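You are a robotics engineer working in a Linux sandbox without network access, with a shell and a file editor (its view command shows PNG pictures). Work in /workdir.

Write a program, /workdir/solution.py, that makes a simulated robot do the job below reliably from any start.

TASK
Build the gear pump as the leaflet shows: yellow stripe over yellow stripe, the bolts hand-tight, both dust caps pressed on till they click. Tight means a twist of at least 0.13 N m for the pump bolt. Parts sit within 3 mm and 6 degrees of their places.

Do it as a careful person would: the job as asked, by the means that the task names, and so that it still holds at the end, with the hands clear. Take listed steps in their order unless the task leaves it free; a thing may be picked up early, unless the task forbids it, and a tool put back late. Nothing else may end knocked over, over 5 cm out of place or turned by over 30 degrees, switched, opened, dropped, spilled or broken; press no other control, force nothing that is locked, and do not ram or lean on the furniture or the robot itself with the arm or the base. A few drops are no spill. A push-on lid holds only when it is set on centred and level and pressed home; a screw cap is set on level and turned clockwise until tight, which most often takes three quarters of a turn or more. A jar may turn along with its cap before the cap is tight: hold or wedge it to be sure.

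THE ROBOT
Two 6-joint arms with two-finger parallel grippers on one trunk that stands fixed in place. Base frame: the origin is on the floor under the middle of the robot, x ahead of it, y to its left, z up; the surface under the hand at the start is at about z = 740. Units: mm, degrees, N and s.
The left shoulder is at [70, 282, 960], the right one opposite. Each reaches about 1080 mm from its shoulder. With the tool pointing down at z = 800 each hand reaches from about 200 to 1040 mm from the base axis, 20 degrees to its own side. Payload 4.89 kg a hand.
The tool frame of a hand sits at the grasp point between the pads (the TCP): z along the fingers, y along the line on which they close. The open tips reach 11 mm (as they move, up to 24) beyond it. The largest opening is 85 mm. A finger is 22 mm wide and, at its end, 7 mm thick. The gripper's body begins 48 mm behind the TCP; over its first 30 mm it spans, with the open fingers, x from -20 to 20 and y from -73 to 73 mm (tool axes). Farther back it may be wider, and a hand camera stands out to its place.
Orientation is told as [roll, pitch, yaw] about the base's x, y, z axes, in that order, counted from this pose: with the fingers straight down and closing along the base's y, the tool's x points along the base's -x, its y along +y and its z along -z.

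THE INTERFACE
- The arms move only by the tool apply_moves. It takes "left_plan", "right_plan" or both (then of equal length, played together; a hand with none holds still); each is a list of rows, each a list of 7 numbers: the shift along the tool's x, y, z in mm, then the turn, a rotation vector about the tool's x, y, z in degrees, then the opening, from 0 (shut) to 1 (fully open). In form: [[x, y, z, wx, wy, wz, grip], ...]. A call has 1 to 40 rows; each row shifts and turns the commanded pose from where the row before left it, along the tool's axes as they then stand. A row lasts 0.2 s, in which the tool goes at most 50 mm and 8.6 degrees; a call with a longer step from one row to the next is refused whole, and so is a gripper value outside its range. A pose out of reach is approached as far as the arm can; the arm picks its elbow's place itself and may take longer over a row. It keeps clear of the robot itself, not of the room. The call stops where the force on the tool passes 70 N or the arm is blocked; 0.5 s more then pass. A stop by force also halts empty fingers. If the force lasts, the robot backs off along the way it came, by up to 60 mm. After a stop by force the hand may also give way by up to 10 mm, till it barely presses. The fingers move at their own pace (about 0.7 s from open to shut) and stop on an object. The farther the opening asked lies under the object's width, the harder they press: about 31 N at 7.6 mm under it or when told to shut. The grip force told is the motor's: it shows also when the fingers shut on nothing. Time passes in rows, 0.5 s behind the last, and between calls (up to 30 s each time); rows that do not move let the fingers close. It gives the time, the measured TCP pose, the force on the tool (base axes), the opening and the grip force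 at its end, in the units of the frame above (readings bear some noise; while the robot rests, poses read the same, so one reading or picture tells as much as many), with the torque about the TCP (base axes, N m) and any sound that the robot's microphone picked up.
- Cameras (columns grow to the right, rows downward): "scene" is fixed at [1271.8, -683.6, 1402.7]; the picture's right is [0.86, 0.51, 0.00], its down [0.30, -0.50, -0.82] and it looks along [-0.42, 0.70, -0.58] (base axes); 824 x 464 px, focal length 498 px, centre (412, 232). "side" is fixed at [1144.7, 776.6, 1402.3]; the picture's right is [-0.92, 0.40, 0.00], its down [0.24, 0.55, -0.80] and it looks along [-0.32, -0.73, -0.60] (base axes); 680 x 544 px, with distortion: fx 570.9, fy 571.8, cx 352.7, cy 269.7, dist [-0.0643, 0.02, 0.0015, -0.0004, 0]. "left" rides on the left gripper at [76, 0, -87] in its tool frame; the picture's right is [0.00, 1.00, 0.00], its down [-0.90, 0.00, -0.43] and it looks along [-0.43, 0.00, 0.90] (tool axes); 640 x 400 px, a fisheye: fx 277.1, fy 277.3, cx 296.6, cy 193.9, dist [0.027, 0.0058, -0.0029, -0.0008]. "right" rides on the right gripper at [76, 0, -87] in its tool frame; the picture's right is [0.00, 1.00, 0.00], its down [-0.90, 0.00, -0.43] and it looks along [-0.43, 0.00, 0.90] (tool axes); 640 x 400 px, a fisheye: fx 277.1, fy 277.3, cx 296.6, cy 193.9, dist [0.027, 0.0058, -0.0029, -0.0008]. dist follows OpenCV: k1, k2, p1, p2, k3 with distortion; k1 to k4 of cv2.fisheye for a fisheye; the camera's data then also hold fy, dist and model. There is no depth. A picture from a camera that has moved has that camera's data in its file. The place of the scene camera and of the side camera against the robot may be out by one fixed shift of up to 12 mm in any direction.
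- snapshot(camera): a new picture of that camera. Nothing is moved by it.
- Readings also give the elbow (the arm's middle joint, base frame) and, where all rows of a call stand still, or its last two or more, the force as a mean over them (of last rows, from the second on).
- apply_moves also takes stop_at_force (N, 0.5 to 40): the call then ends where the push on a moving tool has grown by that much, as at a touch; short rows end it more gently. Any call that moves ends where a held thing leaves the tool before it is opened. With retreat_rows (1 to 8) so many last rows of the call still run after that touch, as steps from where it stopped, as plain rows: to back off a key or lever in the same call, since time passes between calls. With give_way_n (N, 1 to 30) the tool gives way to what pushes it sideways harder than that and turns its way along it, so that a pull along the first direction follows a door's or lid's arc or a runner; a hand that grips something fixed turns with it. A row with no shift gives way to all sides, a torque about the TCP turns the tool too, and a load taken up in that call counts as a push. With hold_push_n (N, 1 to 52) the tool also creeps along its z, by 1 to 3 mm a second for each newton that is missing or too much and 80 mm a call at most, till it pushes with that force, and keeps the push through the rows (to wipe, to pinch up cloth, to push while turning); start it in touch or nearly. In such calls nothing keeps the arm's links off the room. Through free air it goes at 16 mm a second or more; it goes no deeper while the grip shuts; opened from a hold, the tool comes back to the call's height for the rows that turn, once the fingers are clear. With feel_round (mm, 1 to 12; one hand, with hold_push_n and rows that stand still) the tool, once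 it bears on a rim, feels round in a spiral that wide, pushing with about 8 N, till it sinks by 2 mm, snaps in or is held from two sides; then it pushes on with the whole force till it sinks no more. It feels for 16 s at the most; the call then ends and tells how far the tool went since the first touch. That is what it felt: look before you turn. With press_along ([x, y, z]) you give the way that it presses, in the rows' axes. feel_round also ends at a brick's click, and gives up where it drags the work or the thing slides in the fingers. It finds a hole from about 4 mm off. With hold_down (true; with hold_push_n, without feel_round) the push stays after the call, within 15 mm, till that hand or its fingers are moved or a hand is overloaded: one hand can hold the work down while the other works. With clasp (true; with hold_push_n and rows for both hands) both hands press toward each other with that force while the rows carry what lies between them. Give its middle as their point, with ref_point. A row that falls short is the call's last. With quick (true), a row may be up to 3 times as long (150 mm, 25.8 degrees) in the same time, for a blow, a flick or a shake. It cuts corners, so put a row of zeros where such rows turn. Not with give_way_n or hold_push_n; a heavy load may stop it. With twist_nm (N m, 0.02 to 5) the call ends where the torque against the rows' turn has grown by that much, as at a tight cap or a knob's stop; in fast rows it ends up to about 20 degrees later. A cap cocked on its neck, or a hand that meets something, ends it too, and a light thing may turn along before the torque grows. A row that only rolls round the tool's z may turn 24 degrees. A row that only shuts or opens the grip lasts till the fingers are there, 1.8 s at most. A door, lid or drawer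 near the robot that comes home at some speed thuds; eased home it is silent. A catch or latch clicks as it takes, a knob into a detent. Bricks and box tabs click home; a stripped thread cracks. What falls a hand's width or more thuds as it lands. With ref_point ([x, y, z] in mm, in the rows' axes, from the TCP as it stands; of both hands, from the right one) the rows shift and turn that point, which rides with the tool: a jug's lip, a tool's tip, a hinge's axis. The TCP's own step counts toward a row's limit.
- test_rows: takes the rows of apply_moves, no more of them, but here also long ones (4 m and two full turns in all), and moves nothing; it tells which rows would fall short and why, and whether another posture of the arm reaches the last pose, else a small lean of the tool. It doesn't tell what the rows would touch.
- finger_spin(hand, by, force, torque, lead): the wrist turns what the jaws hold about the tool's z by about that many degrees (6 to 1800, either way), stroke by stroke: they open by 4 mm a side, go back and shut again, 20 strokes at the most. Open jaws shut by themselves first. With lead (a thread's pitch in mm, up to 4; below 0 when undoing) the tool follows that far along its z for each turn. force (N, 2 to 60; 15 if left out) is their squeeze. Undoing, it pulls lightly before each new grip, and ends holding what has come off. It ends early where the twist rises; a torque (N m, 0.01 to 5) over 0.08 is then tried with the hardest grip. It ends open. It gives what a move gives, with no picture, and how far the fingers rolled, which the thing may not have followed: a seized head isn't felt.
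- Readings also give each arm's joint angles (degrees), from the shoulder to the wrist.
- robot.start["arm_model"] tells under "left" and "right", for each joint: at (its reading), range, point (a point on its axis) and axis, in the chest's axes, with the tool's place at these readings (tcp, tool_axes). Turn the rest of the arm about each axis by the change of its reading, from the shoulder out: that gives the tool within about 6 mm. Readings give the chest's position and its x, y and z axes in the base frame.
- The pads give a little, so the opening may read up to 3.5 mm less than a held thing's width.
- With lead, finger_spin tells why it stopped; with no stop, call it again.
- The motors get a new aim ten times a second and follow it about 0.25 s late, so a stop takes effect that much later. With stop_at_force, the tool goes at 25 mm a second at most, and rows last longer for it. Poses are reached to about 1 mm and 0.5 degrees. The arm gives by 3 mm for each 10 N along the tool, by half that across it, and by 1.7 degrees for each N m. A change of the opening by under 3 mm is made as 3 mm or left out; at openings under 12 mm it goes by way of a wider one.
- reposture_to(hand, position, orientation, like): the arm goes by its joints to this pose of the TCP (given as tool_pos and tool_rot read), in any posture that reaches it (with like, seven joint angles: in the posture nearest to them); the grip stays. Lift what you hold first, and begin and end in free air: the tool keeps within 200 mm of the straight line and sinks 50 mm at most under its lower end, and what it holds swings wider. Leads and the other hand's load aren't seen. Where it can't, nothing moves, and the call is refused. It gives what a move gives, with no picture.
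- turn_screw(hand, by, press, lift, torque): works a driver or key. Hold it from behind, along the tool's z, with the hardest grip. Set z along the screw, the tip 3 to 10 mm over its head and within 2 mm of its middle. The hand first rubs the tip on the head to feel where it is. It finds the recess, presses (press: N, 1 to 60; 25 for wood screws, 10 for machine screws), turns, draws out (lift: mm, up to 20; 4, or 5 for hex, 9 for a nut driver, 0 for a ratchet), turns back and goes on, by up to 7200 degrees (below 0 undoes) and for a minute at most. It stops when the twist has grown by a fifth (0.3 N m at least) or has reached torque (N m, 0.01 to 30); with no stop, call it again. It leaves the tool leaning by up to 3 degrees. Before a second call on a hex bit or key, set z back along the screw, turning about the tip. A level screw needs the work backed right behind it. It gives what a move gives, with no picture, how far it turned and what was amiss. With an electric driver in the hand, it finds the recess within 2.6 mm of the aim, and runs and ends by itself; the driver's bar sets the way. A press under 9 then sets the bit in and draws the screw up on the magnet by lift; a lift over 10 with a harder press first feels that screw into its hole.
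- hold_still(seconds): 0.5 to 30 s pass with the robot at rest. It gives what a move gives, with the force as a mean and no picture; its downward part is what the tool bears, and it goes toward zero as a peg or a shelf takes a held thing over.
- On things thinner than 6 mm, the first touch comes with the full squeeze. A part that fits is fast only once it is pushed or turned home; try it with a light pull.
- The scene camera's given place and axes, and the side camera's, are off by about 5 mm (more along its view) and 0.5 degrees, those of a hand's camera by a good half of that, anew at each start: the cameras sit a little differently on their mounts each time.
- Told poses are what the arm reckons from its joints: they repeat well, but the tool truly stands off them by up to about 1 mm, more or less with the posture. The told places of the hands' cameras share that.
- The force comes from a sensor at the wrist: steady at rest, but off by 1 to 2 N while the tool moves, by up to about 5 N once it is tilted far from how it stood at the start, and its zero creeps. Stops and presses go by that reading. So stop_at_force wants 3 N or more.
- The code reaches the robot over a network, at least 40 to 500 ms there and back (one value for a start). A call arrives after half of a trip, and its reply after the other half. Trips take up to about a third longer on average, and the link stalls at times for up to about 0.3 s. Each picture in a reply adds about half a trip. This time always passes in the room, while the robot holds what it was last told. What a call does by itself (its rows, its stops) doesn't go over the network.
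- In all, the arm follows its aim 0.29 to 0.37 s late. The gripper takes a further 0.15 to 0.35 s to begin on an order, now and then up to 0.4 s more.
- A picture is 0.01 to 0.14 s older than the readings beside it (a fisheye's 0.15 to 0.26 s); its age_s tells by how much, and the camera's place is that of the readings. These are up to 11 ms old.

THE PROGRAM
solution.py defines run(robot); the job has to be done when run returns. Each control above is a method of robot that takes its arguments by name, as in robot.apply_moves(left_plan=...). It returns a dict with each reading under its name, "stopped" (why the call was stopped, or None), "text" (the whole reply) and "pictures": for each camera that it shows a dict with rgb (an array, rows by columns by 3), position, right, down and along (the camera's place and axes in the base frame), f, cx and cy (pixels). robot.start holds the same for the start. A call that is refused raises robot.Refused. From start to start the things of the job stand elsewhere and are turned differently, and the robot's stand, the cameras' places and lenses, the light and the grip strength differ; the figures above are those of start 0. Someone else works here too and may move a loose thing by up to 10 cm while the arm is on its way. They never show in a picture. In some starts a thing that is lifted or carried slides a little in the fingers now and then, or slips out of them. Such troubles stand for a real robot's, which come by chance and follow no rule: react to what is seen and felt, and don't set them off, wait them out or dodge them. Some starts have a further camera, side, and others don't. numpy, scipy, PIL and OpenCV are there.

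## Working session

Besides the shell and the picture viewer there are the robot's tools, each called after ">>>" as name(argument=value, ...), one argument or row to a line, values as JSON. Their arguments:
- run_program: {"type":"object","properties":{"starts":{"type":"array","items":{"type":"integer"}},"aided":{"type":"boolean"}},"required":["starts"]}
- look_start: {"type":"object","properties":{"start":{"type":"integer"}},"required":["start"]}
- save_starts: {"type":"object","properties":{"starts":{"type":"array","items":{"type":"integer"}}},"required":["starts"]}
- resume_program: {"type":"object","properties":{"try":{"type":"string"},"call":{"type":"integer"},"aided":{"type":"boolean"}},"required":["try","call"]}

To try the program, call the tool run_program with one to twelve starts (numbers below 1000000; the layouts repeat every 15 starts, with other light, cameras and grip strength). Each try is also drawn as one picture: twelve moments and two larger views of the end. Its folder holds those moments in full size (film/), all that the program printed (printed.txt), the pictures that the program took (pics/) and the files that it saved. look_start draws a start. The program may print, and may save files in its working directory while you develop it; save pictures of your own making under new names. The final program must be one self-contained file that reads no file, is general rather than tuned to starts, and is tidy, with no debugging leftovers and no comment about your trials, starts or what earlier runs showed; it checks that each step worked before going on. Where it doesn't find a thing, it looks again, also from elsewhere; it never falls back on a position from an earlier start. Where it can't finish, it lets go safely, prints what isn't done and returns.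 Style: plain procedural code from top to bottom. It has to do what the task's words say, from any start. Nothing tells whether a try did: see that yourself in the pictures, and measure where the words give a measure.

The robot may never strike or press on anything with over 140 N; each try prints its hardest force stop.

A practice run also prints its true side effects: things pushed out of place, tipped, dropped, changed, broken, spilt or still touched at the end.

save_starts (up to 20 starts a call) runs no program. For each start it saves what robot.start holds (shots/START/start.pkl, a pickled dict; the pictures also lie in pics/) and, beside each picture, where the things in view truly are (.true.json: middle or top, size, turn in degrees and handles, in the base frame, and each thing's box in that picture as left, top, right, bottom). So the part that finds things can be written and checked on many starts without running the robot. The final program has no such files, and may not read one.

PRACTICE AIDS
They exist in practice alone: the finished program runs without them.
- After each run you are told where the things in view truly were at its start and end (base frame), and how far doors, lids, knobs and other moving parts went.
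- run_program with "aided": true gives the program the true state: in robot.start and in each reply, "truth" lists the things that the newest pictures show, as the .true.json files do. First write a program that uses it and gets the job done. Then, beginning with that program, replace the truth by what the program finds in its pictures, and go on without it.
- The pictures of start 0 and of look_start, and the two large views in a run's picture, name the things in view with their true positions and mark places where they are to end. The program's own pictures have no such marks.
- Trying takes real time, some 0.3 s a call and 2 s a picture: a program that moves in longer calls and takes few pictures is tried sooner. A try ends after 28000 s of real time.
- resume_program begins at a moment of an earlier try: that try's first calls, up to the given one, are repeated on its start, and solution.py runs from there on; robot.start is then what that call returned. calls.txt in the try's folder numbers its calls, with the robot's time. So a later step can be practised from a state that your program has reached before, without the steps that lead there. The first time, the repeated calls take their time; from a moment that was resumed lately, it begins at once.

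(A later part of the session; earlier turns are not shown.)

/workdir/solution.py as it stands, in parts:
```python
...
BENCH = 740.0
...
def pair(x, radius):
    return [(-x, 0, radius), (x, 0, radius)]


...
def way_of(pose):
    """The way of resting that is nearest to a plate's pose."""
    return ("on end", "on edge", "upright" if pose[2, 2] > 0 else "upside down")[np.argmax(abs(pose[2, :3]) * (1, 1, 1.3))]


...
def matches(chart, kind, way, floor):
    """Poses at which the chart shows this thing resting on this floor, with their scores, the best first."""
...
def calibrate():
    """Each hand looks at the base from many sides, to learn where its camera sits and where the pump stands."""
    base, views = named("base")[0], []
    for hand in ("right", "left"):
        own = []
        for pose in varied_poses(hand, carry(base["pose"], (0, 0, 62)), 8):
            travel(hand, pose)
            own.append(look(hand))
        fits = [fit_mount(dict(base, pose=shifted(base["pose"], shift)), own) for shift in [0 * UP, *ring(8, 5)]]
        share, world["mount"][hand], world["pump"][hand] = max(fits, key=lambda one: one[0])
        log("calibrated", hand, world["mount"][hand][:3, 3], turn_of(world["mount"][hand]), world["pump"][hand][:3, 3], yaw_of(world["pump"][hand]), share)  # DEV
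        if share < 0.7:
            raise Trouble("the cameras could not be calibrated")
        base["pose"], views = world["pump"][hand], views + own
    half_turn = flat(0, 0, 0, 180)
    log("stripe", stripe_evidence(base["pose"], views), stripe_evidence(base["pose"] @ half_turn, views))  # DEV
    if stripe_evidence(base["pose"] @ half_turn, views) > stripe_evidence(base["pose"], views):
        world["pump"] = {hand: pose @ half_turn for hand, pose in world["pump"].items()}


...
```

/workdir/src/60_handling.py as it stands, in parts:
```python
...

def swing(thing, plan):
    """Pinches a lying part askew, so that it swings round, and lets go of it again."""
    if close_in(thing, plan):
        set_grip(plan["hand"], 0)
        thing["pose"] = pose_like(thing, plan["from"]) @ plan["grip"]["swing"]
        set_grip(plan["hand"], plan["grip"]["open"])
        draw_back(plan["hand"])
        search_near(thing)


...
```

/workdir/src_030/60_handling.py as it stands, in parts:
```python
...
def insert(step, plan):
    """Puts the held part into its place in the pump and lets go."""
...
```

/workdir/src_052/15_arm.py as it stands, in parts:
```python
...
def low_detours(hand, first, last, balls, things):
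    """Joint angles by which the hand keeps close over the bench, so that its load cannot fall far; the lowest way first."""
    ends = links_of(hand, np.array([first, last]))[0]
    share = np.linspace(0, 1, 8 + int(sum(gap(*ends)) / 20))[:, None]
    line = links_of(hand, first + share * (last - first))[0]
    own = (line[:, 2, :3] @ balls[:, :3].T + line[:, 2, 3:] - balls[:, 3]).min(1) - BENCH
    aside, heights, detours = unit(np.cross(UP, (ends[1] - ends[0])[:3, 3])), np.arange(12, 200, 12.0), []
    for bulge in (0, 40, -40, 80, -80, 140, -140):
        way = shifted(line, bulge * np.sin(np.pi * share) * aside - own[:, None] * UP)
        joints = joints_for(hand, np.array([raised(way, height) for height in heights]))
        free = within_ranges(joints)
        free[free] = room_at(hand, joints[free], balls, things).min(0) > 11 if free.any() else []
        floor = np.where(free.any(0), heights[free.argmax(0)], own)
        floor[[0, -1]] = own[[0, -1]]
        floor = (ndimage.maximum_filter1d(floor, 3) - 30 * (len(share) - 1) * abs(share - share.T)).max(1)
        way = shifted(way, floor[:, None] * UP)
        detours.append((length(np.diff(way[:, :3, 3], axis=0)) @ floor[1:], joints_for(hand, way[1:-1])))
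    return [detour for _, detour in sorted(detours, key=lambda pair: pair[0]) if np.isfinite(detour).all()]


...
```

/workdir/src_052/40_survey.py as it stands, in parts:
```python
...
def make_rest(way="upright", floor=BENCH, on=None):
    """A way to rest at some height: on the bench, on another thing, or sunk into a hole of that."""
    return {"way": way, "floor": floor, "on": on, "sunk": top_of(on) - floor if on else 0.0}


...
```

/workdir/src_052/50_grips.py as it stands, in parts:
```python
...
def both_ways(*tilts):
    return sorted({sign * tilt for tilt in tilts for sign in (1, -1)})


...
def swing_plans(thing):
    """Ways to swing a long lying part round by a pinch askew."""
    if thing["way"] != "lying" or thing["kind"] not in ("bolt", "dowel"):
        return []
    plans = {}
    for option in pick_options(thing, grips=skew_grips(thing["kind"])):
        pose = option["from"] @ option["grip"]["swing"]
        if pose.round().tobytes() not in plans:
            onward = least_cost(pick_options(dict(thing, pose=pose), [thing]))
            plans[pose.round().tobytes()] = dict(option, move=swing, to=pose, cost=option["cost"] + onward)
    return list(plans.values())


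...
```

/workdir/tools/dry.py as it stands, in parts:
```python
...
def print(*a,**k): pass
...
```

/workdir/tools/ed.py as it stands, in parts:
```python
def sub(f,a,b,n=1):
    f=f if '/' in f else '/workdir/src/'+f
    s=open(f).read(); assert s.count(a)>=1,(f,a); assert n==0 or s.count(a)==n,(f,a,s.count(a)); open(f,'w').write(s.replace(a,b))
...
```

```bash
cd /workdir && cat src/30_camera.py src/35_finding.py; cat build.py
```

```text
# ---------------------------------------------------------------- pictures

def make_view(hand, picture, tool, width):
    """A picture of a hand's camera, with the fingers masked and its colours taken relative to the bench mat."""
    told = np.eye(4)
    told[:3] = np.array([picture[key] for key in ("right", "down", "along", "position")], float).T
    rgb = cv2.GaussianBlur(picture["rgb"].astype(np.float32), (0, 0), 0.6)
    view = {"hand": hand, "told": told, "dist": [float(k) for k in picture["dist"]],
            "focal": np.array([picture["f"], picture["fy"]]), "centre": np.array([picture["cx"], picture["cy"]])}
    rows, columns = np.indices(rgb.shape[:2])
    free = (np.hypot(columns - picture["cx"], rows - picture["cy"]) < 1.1 * picture["f"]).astype(np.uint8)
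    pad, links = finger_balls(width)
    links = (links[:, None, :3] + (links[:, None, 3:] + 3) * np.vstack([np.eye(3), -np.eye(3)])).reshape(-1, 3)
    palm = np.array([(x, y, z) for x in (-22, 22) for y in (0, 40) for z in (-48, -90)])
    knuckle = np.vstack([pad[pad[:, 1] > width / 2, :3], links[links[:, 1] > width / 2 + 8]])
    for mirror, points in itertools.product(((1, 1, 1), (1, -1, 1)), (pad[:, :3], knuckle, np.vstack([links, palm[palm[:, 1] > 0]]), palm)):
        cv2.fillConvexPoly(free, cv2.convexHull(project(view, carry(tool, points * mirror)).round().astype(np.int32)), 0)
    view["free"] = cv2.erode(free, np.ones((3, 3), np.uint8), borderValue=0)
    logs = np.log(rgb + 6)
    red, blue = logs[..., 0] - logs[..., 1], logs[..., 2] - logs[..., 1]
    green = (free > 0) & (red < -0.08) & (blue > red - 0.15) & (blue < 0.12)
    view["rgb"] = rgb / np.median(rgb[green] if green.sum() > 500 else rgb[free > 0], axis=0)
    return view


def camera_pose(view):
    return view["told"] @ view.get("mount", world["mount"][view["hand"]])


def eye_of(view):
    return camera_pose(view)[:3, 3]


def project(view, points):
    pose = camera_pose(view).astype(points.dtype)
    local = (points - pose[:3, 3]) @ pose[:3, :3]
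    radius = np.hypot(local[..., 0], local[..., 1]) + 1e-9
    angle = np.arctan2(radius, local[..., 2])
    a2, k = np.minimum(angle, 1.5) ** 2, view["dist"]
    bent = angle * (1 + a2 * (k[0] + a2 * (k[1] + a2 * (k[2] + a2 * k[3]))))
    return view["centre"] + view["focal"] * local[..., :2] * (bent / radius)[..., None]


def sample(image, pixels):
    """The picture's values at an array of pixel places."""
    places = pixels.astype(np.float32).reshape(-1, pixels.shape[-2], 2)
    values = cv2.remap(image, places[..., 0], places[..., 1], cv2.INTER_LINEAR)
    return values.reshape(pixels.shape[:-1] + image.shape[2:])


def likeness(rgb, colour):
    """From 0 to 1, how like a colour of the kit these values are."""
    logs = np.log(rgb + 0.03)
    red, blue, bright = COLOURS[colour]
    tint = (logs[..., 0] - logs[..., 1] - red) ** 2 + (logs[..., 2] - logs[..., 1] - blue) ** 2
    shade = (logs[..., 0] + logs[..., 1] + logs[..., 2]) / 3 - bright
    vivid = (red ** 2 + blue ** 2) ** 0.5
    return np.exp(-0.5 * (tint / (0.06 + 0.2 * vivid) ** 2 + (shade / (0.4 + 0.5 * vivid)) ** 2))


# ---------------------------------------------------------------- fitting outlines

def in_sight(points, eye, screens):
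    """Whether nothing of these things stands between each point and the eye."""
    rays = points[:, None] + unit(eye - points)[:, None] * np.r_[1.5, 3:60:2.0, 60:120:6.0][:, None]
    return distance_to(screens, rays, 5.0).min(1) > -0.3


def outline_of(thing, pose, eye, screens):
    """The thing's edges that show from the eye, in its own frame: points and their tangents."""
    local = carry(inverse(pose), eye)
    points, tangents = [], []
    for piece in thing["pieces"]:
        if not piece["edged"]:
            continue
        rim, outward = rim_of(piece, np.clip(piece["half"][:2].max() / 3, 2, 5) if piece["half"].max() < 100 else 15)
        facing = (unit(local - rim) * outward).sum(1) > 0.15
        for end in (1, -1):
            edge = rim + end * piece["half"][2] * UP
            face_shows = end * (local[2] - edge[0, 2]) > 0
            shows = facing | face_shows
            shows &= (distance_to([dict(thing, pose=np.eye(4))], edge + 0.4 * (outward + end * UP)) > 0.2) | (piece["half"][2] < 1)
            points.append((edge - piece["chamfer"] * (outward if face_shows else end * UP))[shows])
            tangents.append(np.cross(UP, outward)[shows])
        if piece["corner"] == piece["half"][0]:
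            way = (local - piece["middle"]) * (1, 1, 0)
            sine, spacing = min(piece["corner"] / length(way), 1.0), 2.5 * length(local - piece["middle"]) / length(way)
            along = np.arange(spacing / 2 - piece["half"][2], piece["half"][2] - spacing / 3, spacing)[:, None] * UP
            for side in (1, -1):
                graze = sine * unit(way) + side * np.sqrt(1 - sine ** 2) * np.cross(UP, unit(way))
                points.append(piece["middle"] + piece["corner"] * graze + along)
                tangents.append(np.tile(UP, (len(along), 1)))
    body = thing["pieces"][0]
    face = body["middle"][2] + np.sign(local[2] - body["middle"][2]) * body["half"][2]
    for x, y, radius in [] if thing["kind"] in CAPS and face > 0 else HOLES.get(thing["kind"], []):
        ways = ring(1, int(np.clip(3 * radius, 16, 36)))
        edge = (x, y, face) + radius * ways
        shows = np.all([np.hypot(edge[:, 0] - a, edge[:, 1] - b) > r - 0.1 for a, b, r in HOLES[thing["kind"]]], 0)
        points.append(edge[shows])
        tangents.append(np.cross(UP, ways)[shows])
    points, tangents = np.vstack(points), np.vstack(tangents)
    shows = in_sight(carry(pose, points), eye, [dict(thing, pose=pose)] + screens)
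    return points[shows], tangents[shows]


def find_edges(view, pose, outline, span):
    """For each outline point the nearest strong edge across it: place, normal, weight, and whether it is in view."""
    points = carry(pose, outline[0])
    pixels = project(view, points)
    normal = unit(project(view, points + 0.1 * outline[1] @ pose[:3, :3].T) - pixels)[:, ::-1] * (1, -1)
    offsets = np.arange(-span - 1, span + 1.01, 0.5)
    probes = pixels[:, None] + offsets[None, :, None] * normal[:, None]
    slope = sample(view["rgb"], probes - 0.6 * normal[:, None]) - sample(view["rgb"], probes + 0.6 * normal[:, None])
    fall = length(slope) + 3 * slope.std(2)
    peak = (fall[:, 1:-1] >= fall[:, :-2]) & (fall[:, 1:-1] >= fall[:, 2:])
    best = 1 + np.argmax(peak * np.sqrt(fall[:, 1:-1]) * np.exp(-0.5 * (offsets[1:-1] / span) ** 2), 1)
    each = np.arange(len(best))
    before, top, after = fall[each, best - 1], fall[each, best], fall[each, best + 1]
    offset = offsets[best] + 0.25 * np.clip((before - after) / np.minimum(before - 2 * top + after, -1e-6), -1, 1)
    seen = sample(view["free"], np.stack([pixels, pixels + offset[:, None] * normal], 1)).min(1) > 0
    weight = seen * peak[each, best - 1] * np.clip((top - 0.04) / 0.15, 0, 1)
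    return pixels + offset[:, None] * normal, normal, weight, seen


def fit_edges(thing, scene, spread, spans, screens=()):
    """Fits the numbers that scene(numbers) turns into pairs of a view and the thing's pose.

    Gives the numbers and the share of the visible outline that lies on an edge."""
    spread = np.array(spread, float)
    x = np.zeros(len(spread))
    for span in spans:
        pairs = scene(x * spread)
        outlines = [outline_of(thing, pose, eye_of(view), list(screens)) for view, pose in pairs]
        used = [i for i, outline in enumerate(outlines) if len(outline[0])]
        if not used:
            return x * spread, 0.0
        edges = {i: find_edges(*pairs[i], outlines[i], span) for i in used}
        weight, seen = (np.concatenate([edges[i][column] for i in used]) for column in (2, 3))

        def misses(numbers):
            moved = scene(numbers * spread)
            return np.concatenate([((project(moved[i][0], carry(moved[i][1], outlines[i][0])) - edges[i][0]) * edges[i][1]).sum(1)
                                   for i in used])

        miss = misses(x)
        slopes = np.stack([(misses(x + 0.01 * step) - miss) / 0.01 for step in np.eye(len(x))], 1)
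        change = np.zeros(len(x))
        for _ in range(8):
            trust = weight / (1 + ((miss + slopes @ change) / (0.3 * span)) ** 2)
            change = -np.linalg.solve(slopes.T @ (trust[:, None] * slopes) + 2 * np.eye(len(x)), slopes.T @ (trust * miss) + 2 * x)
        x = x + change
    on_edge = (weight > 0.3) & (abs(miss + slopes @ change) < 1.2)
    return x * spread, on_edge.sum() / max(seen.sum(), 0.3 * len(seen), 12)


def fit_resting(thing, views, screens, spread=3.0, lift=0.01, spans=(5, 3, 2, 1.5)):
    """The pose of a thing at rest that suits these views best, and how well it does. Lift frees its height and lean."""

    def pose_for(numbers):
        return shifted(turned(thing["pose"], numbers[3:], middle_of(thing)), numbers[:3])

    numbers, share = fit_edges(thing, lambda numbers: [(view, pose_for(numbers)) for view in views],
                               (spread, spread, lift, lift, lift, spread), spans, screens)
    return pose_for(numbers), share


# ---------------------------------------------------------------- finding things

def make_chart(views, low, high, cell):
    """A grid over the bench on which the views are laid, height by height."""
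    xs, ys = (np.arange(a, b, cell, dtype=np.float32) for a, b in zip(low, high))
    return {"views": [dict(view, free=view["free"].copy()) for view in views], "cell": cell, "layers": {},
            "places": np.stack(np.meshgrid(xs, ys, indexing="ij"), -1)}


def blank_out(chart, things):
    """Takes known things out of the chart's views, so that they are not mistaken for others."""
    chart["layers"].clear()
    for thing in things:
        for piece in thing["pieces"] if thing["kind"] != "rail" else []:
            rim = rim_of(piece, 12)[0]
            points = carry(thing["pose"], np.vstack([rim + end * piece["half"][2] * UP for end in (1, -1)]))
            for view in chart["views"] if piece["colour"] != "orange" else []:
                ahead = unit(points - eye_of(view)) @ camera_pose(view)[:3, 2] > 0.2
                if ahead.sum() > 2:
                    hull = cv2.convexHull(project(view, points[ahead]).round().astype(np.int32))
                    cv2.fillConvexPoly(view["free"], hull, 0)
                    cv2.polylines(view["free"], [hull], True, 0, 3)


def laid_views(chart, z):
    """For each view its colours at the chart's places at this height, and how much they count."""
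    points = np.dstack([chart["places"], np.full(chart["places"].shape[:2], z, np.float32)])
    for view in chart["views"]:
        pixels, ray = project(view, points), eye_of(view).astype(np.float32) - points
        reach = length(ray)
        yield sample(view["rgb"], pixels), sample(view["free"], pixels) * np.maximum(ray[..., 2] / reach, 0) ** 3 * (300 / reach) ** 2


def layer(chart, colour, z):
    """How much of a colour the views show at each place at this height."""
    if (colour, z) not in chart["layers"] and colour == "no mat":
        chart["layers"][colour, z] = 1 - np.max([(weight > 0) * likeness(rgb, "mat") for rgb, weight in laid_views(chart, z)], 0)
    if (colour, z) not in chart["layers"]:
        total, weights = 0, 0.02
        for rgb, weight in laid_views(chart, z):
            total, weights = total + weight * likeness(rgb, colour), weights + weight
        chart["layers"][colour, z] = total / weights
    return chart["layers"][colour, z]


@functools.cache
def marks_of(kind, way, cell, bore_weight=0.0):
    """A thing from above: for each colour, places (x, y, z, weight) that have it and, weighted below 0, that do not."""
    rest = resting(kind, way)
    thing = make_thing(kind, rest)
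    corners = carry(rest, thing["corners"])
    low, high = corners.min(0) - (5 * cell + 8, 5 * cell + 8, 0), corners.max(0) + (5 * cell + 8, 5 * cell + 8, 0)
    grid = np.stack(np.meshgrid(*(np.arange(a + cell / 4, b, cell / 2) for a, b in zip(low[:2], high[:2])), indexing="ij"), -1)
    top, owner = np.full(grid.shape[:2], -1.0), np.full(grid.shape[:2], -1)
    for z in np.arange(0.1, high[2] + 1, max(1.0, cell / 2)):
        local = carry(inverse(rest), np.dstack([grid, np.full(grid.shape[:2], z)]))
        for index, piece in enumerate(thing["pieces"]):
            inside = piece_distance(piece, local) < cell / 8
            if index == 0 and (kind in PLATES or way == ("upside down" if kind in CAPS else "upright")):
                for x, y, radius in HOLES.get(kind, []):
                    inside &= np.hypot(local[..., 0] - x, local[..., 1] - y) > radius
            top[inside], owner[inside] = z, index
    marks = {}
    for colour in {piece["colour"] for piece in thing["pieces"]} - {None}:
        own = np.isin(owner, [i for i, piece in enumerate(thing["pieces"]) if piece["colour"] == colour])
        if own.sum() < 12 or colour == "yellow" and way != "upright":
            continue
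        away, nearest = ndimage.distance_transform_edt(~own, cell / 2, return_indices=True)
        round_about = (away > 1 + cell / 2) & (away < 6 + 2 * cell) & ((owner < 0) | (colour in ("yellow", "slate")))
        bore = round_about & ndimage.binary_fill_holes(own)
        weight = own / own.sum() - round_about / round_about.sum() - bore_weight * bore / max(bore.sum(), 1)
        marks[colour] = np.dstack([grid, top[tuple(nearest)], weight])[weight != 0]
    return marks


def evidence(thing, views, screens):
    """How well the views show a resting part's colours where they belong, and not round about."""
    placing, scores = thing["pose"] @ inverse(resting(thing["kind"], thing["way"])), []
    for colour, rows in marks_of(thing["kind"], thing["way"], *((3.0, 0) if thing["kind"] in PLATES else (1.5, 0.5))).items():
        points, total, seen = carry(placing, rows[:, :3]), 0, 0
        for view in views:
            pixels = project(view, points)
            shows = sample(view["free"], pixels)
            shows[rows[:, 3] > 0] &= in_sight(points[rows[:, 3] > 0] + UP, eye_of(view), screens)
            total, seen = total + shows * likeness(sample(view["rgb"], pixels), colour), seen + shows.astype(int)
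        body, about = np.maximum(rows[:, 3], 0), np.maximum(-rows[:, 3], 0)
        if body @ (seen > 0) > 0.25:
            scores.append(body @ total / (body @ seen) - about.sum() * (about @ total) / (about @ seen + 1e-6))
    return np.exp(np.mean(np.log(np.maximum(scores, 0.01)))) if scores else 0.0


def matches(chart, kind, way, floor):
    """Poses at which the chart shows this thing resting on this floor, with their scores, the best first."""
    rest, cell = resting(kind, way), chart["cell"]
    marks = marks_of(kind, way, cell)
    upright_rod = PIECES[kind][0]["corner"] == PIECES[kind][0]["half"][0] and way != "lying"
    one_way = kind in ("cover", "bolt", "drive gear") or kind in PLATES and way != "upright"
    yaws = [0] if upright_rod else np.arange(0, 360 if one_way else 180, 9 if kind in COUNTS else 3)
    scores, rung = [], 4 * cell
    for yaw in yaws:
        score = 1.0
        for colour, rows in marks.items():
            cells = np.round(carry(flat(0, 0, 0, yaw), rows[:, :3])[:, :2] / cell).astype(int)
            levels = rung * np.round((floor + rows[:, 2] - 2) / rung) + 2
            reach, total = abs(cells).max(), 0
            for z in np.unique(levels):
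                kernel = np.zeros((2 * reach + 1, 2 * reach + 1), np.float32)
                np.add.at(kernel, tuple((cells[levels == z] + reach).T), rows[levels == z, 3])
                total = total + cv2.filter2D(layer(chart, colour, z), -1, kernel, borderType=cv2.BORDER_CONSTANT)
            score = score * np.maximum(total, 0.01) ** (1 / len(marks))
        scores.append(score)
    best, which = np.max(scores, 0), np.argmax(scores, 0)
    peaks = np.argwhere((best == ndimage.maximum_filter(best, int(14 / cell) | 1)) & (best > 0.1))
    found = [(float(best[i, j]), flat(*chart["places"][i, j], floor, yaws[which[i, j]]) @ rest) for i, j in peaks]
    return sorted(found, key=lambda match: -match[0])
"""python build.py [final]: concatenates src into solution.py"""
import glob, sys
text = "".join(open(f).read() for f in sorted(glob.glob("/workdir/src/[0-9]*.py")))
if "final" in sys.argv:
    text = "".join(line for line in text.splitlines(True) if not line.rstrip().endswith("# DEV"))
else:
    text += open("/workdir/tools/devhooks.py").read()
compile(text, "solution.py", "exec")
open("/workdir/solution.py", "w").write(text)
print(len(text.splitlines()), "lines")
```

```bash
cd /workdir && cat > tools/lint.py <<'E'
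import ast, builtins, collections, sys
src = open('/workdir/solution.py').read()
tree = ast.parse(src)
loads = collections.Counter(n.id for n in ast.walk(tree) if isinstance(n, ast.Name) and isinstance(n.ctx, ast.Load))
top = set()
for n in tree.body:
    if isinstance(n, ast.FunctionDef): top.add(n.name)
    elif isinstance(n, ast.ClassDef): top.add(n.name)
    elif isinstance(n, (ast.Import, ast.ImportFrom)): top |= {a.asname or a.name for a in n.names}
    elif isinstance(n, ast.Assign): top |= {m.id for t in n.targets for m in ast.walk(t) if isinstance(m, ast.Name)}
print('unused top', sorted(t for t in top if not loads[t]))
for f in tree.body:
    if isinstance(f, ast.FunctionDef):
        stores = {m.id for m in ast.walk(f) if isinstance(m, ast.Name) and isinstance(m.ctx, ast.Store)}
        args = {a.arg for m in ast.walk(f) if isinstance(m, ast.arguments) for a in m.args + ([m.vararg] if m.vararg else []) + ([m.kwarg] if m.kwarg else [])}
        inner = {m.name for m in ast.walk(f) if isinstance(m, (ast.FunctionDef, ast.ExceptHandler)) and m is not f and m.name}
        used = {m.id for m in ast.walk(f) if isinstance(m, ast.Name) and isinstance(m.ctx, ast.Load)}
        un = (stores | args | inner) - used - {'_'}
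        if un: print('unused in', f.name, un)
        und = used - stores - args - inner - top - set(dir(builtins))
        if und: print('UNDEFINED in', f.name, und)
        sh = (stores | args) & top
        if sh: print('shadows in', f.name, sh)
print('longest line', max(map(len, src.splitlines())), 'over 150:', sum(len(l) > 150 for l in src.splitlines()))
E
python build.py final && python tools/lint.py && grep -n "#" solution.py | cut -c1-200; grep -n "open(\|pickle\|truth\|log(" solution.py | grep -v np.log
```

```text
2272 lines
unused top ['run']
shadows in joints_for {'swing'}
shadows in links_of {'swing'}
shadows in low_detours {'pair'}
longest line 158 over 150: 4
27:# ---------------------------------------------------------------- the kit
29:# Logarithms of red over green, blue over green and brightness, each relative to the bench mat.
57:# Each shape stands on z = 0 as in the finished pump; the holes are in its first piece, a cap's from below.
94:# The leaflet's steps: the part, the place of its foot in the base's frame, and the height at which it first meets a guide.
105:# The width by which an upright part is held, and how far down it the fingertips may reach.
110:# ---------------------------------------------------------------- poses and solids
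284:# ---------------------------------------------------------------- the arms
288:# The first joint is kept from swinging outward, since the room beside the robot is not mapped.
461:# ---------------------------------------------------------------- talking to the robot
652:# ---------------------------------------------------------------- pictures
712:# ---------------------------------------------------------------- fitting outlines
818:# ---------------------------------------------------------------- finding things
935:# ---------------------------------------------------------------- mapping the bench
1083:# ---------------------------------------------------------------- calibration
1158:# ---------------------------------------------------------------- looking closely
1327:# ---------------------------------------------------------------- grips
1331:# How a plate is turned upright, a quarter at a time.
1500:# ---------------------------------------------------------------- planning a move
1734:# ---------------------------------------------------------------- taking and leaving
1948:# ---------------------------------------------------------------- fitting
2098:# ---------------------------------------------------------------- the job
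```

```bash
cd /workdir && python - <<'E'
import sys
sys.path.insert(0,'tools')
from ed import sub, swap
sub('60_handling.py', 'def swing(thing, plan):', 'def swing_round(thing, plan):')
sub('50_grips.py', 'move=swing,', 'move=swing_round,')
sub('15_arm.py', 'key=lambda pair: pair[0]', 'key=lambda one: one[0]')
E
grep -n "swing" tools/*.py | head; python build.py final && python tools/lint.py; awk 'length > 150 {print FILENAME": "FNR": "$0}' solution.py
```

```text
tools/t81.py:11:            for f in (swing_plans,drag_plans,sweep_plans):
tools/x_probe.py:73:    for name, link, swing, ball, dx in (("cap down", 90, 90, 30, 0), ("link 55", 55, 90, 30, -15), ("link 0 w1", 0, 160, 30, 0), ("link 0 mid", 0, 160, 30, -50), ("link 0 hub", 0, 160, 30, -100)):
tools/x_probe.py:74:        J = np.array([0, 15, 120, 135 + link, swing, 0.])
2272 lines
unused top ['run']
longest line 158 over 150: 4
solution.py: 1235:             alike = [dict(make_thing(kind, pose), score=score, **make_rest(way_of(pose))) for score, pose in matches(chart, kind, turn, BENCH + floor)[:20]]
solution.py: 1401:         grips += [make_grip(frame(turn=(0, 0, roll)) @ place @ turn, tilt, low, 2 * radius, spare, 2.0 + abs(roll) / 10, False) for roll in (0, -15, 15)]
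solution.py: 1435:         leads = {tilt: np.sign(tilt) * min((width / 2 - 1.5) / np.cos(np.radians(tilt)) - 11, abs(tilt) / 5) for tilt in both_ways(0, 20, 35, 40, 45, 50, 55)}
solution.py: 1662:         tools = np.concatenate([shifted(np.array(tips), middle - run_up * way + share * np.ptp(skin @ across) * across) for share in (-0.25, 0, 0.25)])
```

```bash
cd /workdir && python - <<'E'
import sys
sys.path.insert(0,'tools')
from ed import sub, swap
sub('40_survey.py', '''score=score, **make_rest(way_of(pose))) for score, pose in matches(chart, kind, turn, BENCH + floor)[:20]]''',
 '''score=score, **make_rest(way_of(pose)))
                     for score, pose in matches(chart, kind, turn, BENCH + floor)[:20]]''')
sub('50_grips.py', '''2.0 + abs(roll) / 10, False) for roll in (0, -15, 15)]''', '''2.0 + abs(roll) / 10, False)
                  for roll in (0, -15, 15)]''')
sub('50_grips.py', ''' - 11, abs(tilt) / 5) for tilt in both_ways(0, 20, 35, 40, 45, 50, 55)}''', ''' - 11, abs(tilt) / 5)
                 for tilt in both_ways(0, 20, 35, 40, 45, 50, 55)}''')
sub('50_grips.py', '''np.ptp(skin @ across) * across) for share in (-0.25, 0, 0.25)])''', '''np.ptp(skin @ across) * across)
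                                for share in (-0.25, 0, 0.25)])''')
E
python build.py final && python tools/lint.py && cp solution.py old/solution_053.py && rm -rf src_053 && cp -r src src_053
```

```text
2276 lines
unused top ['run']
longest line 150 over 150: 0
```

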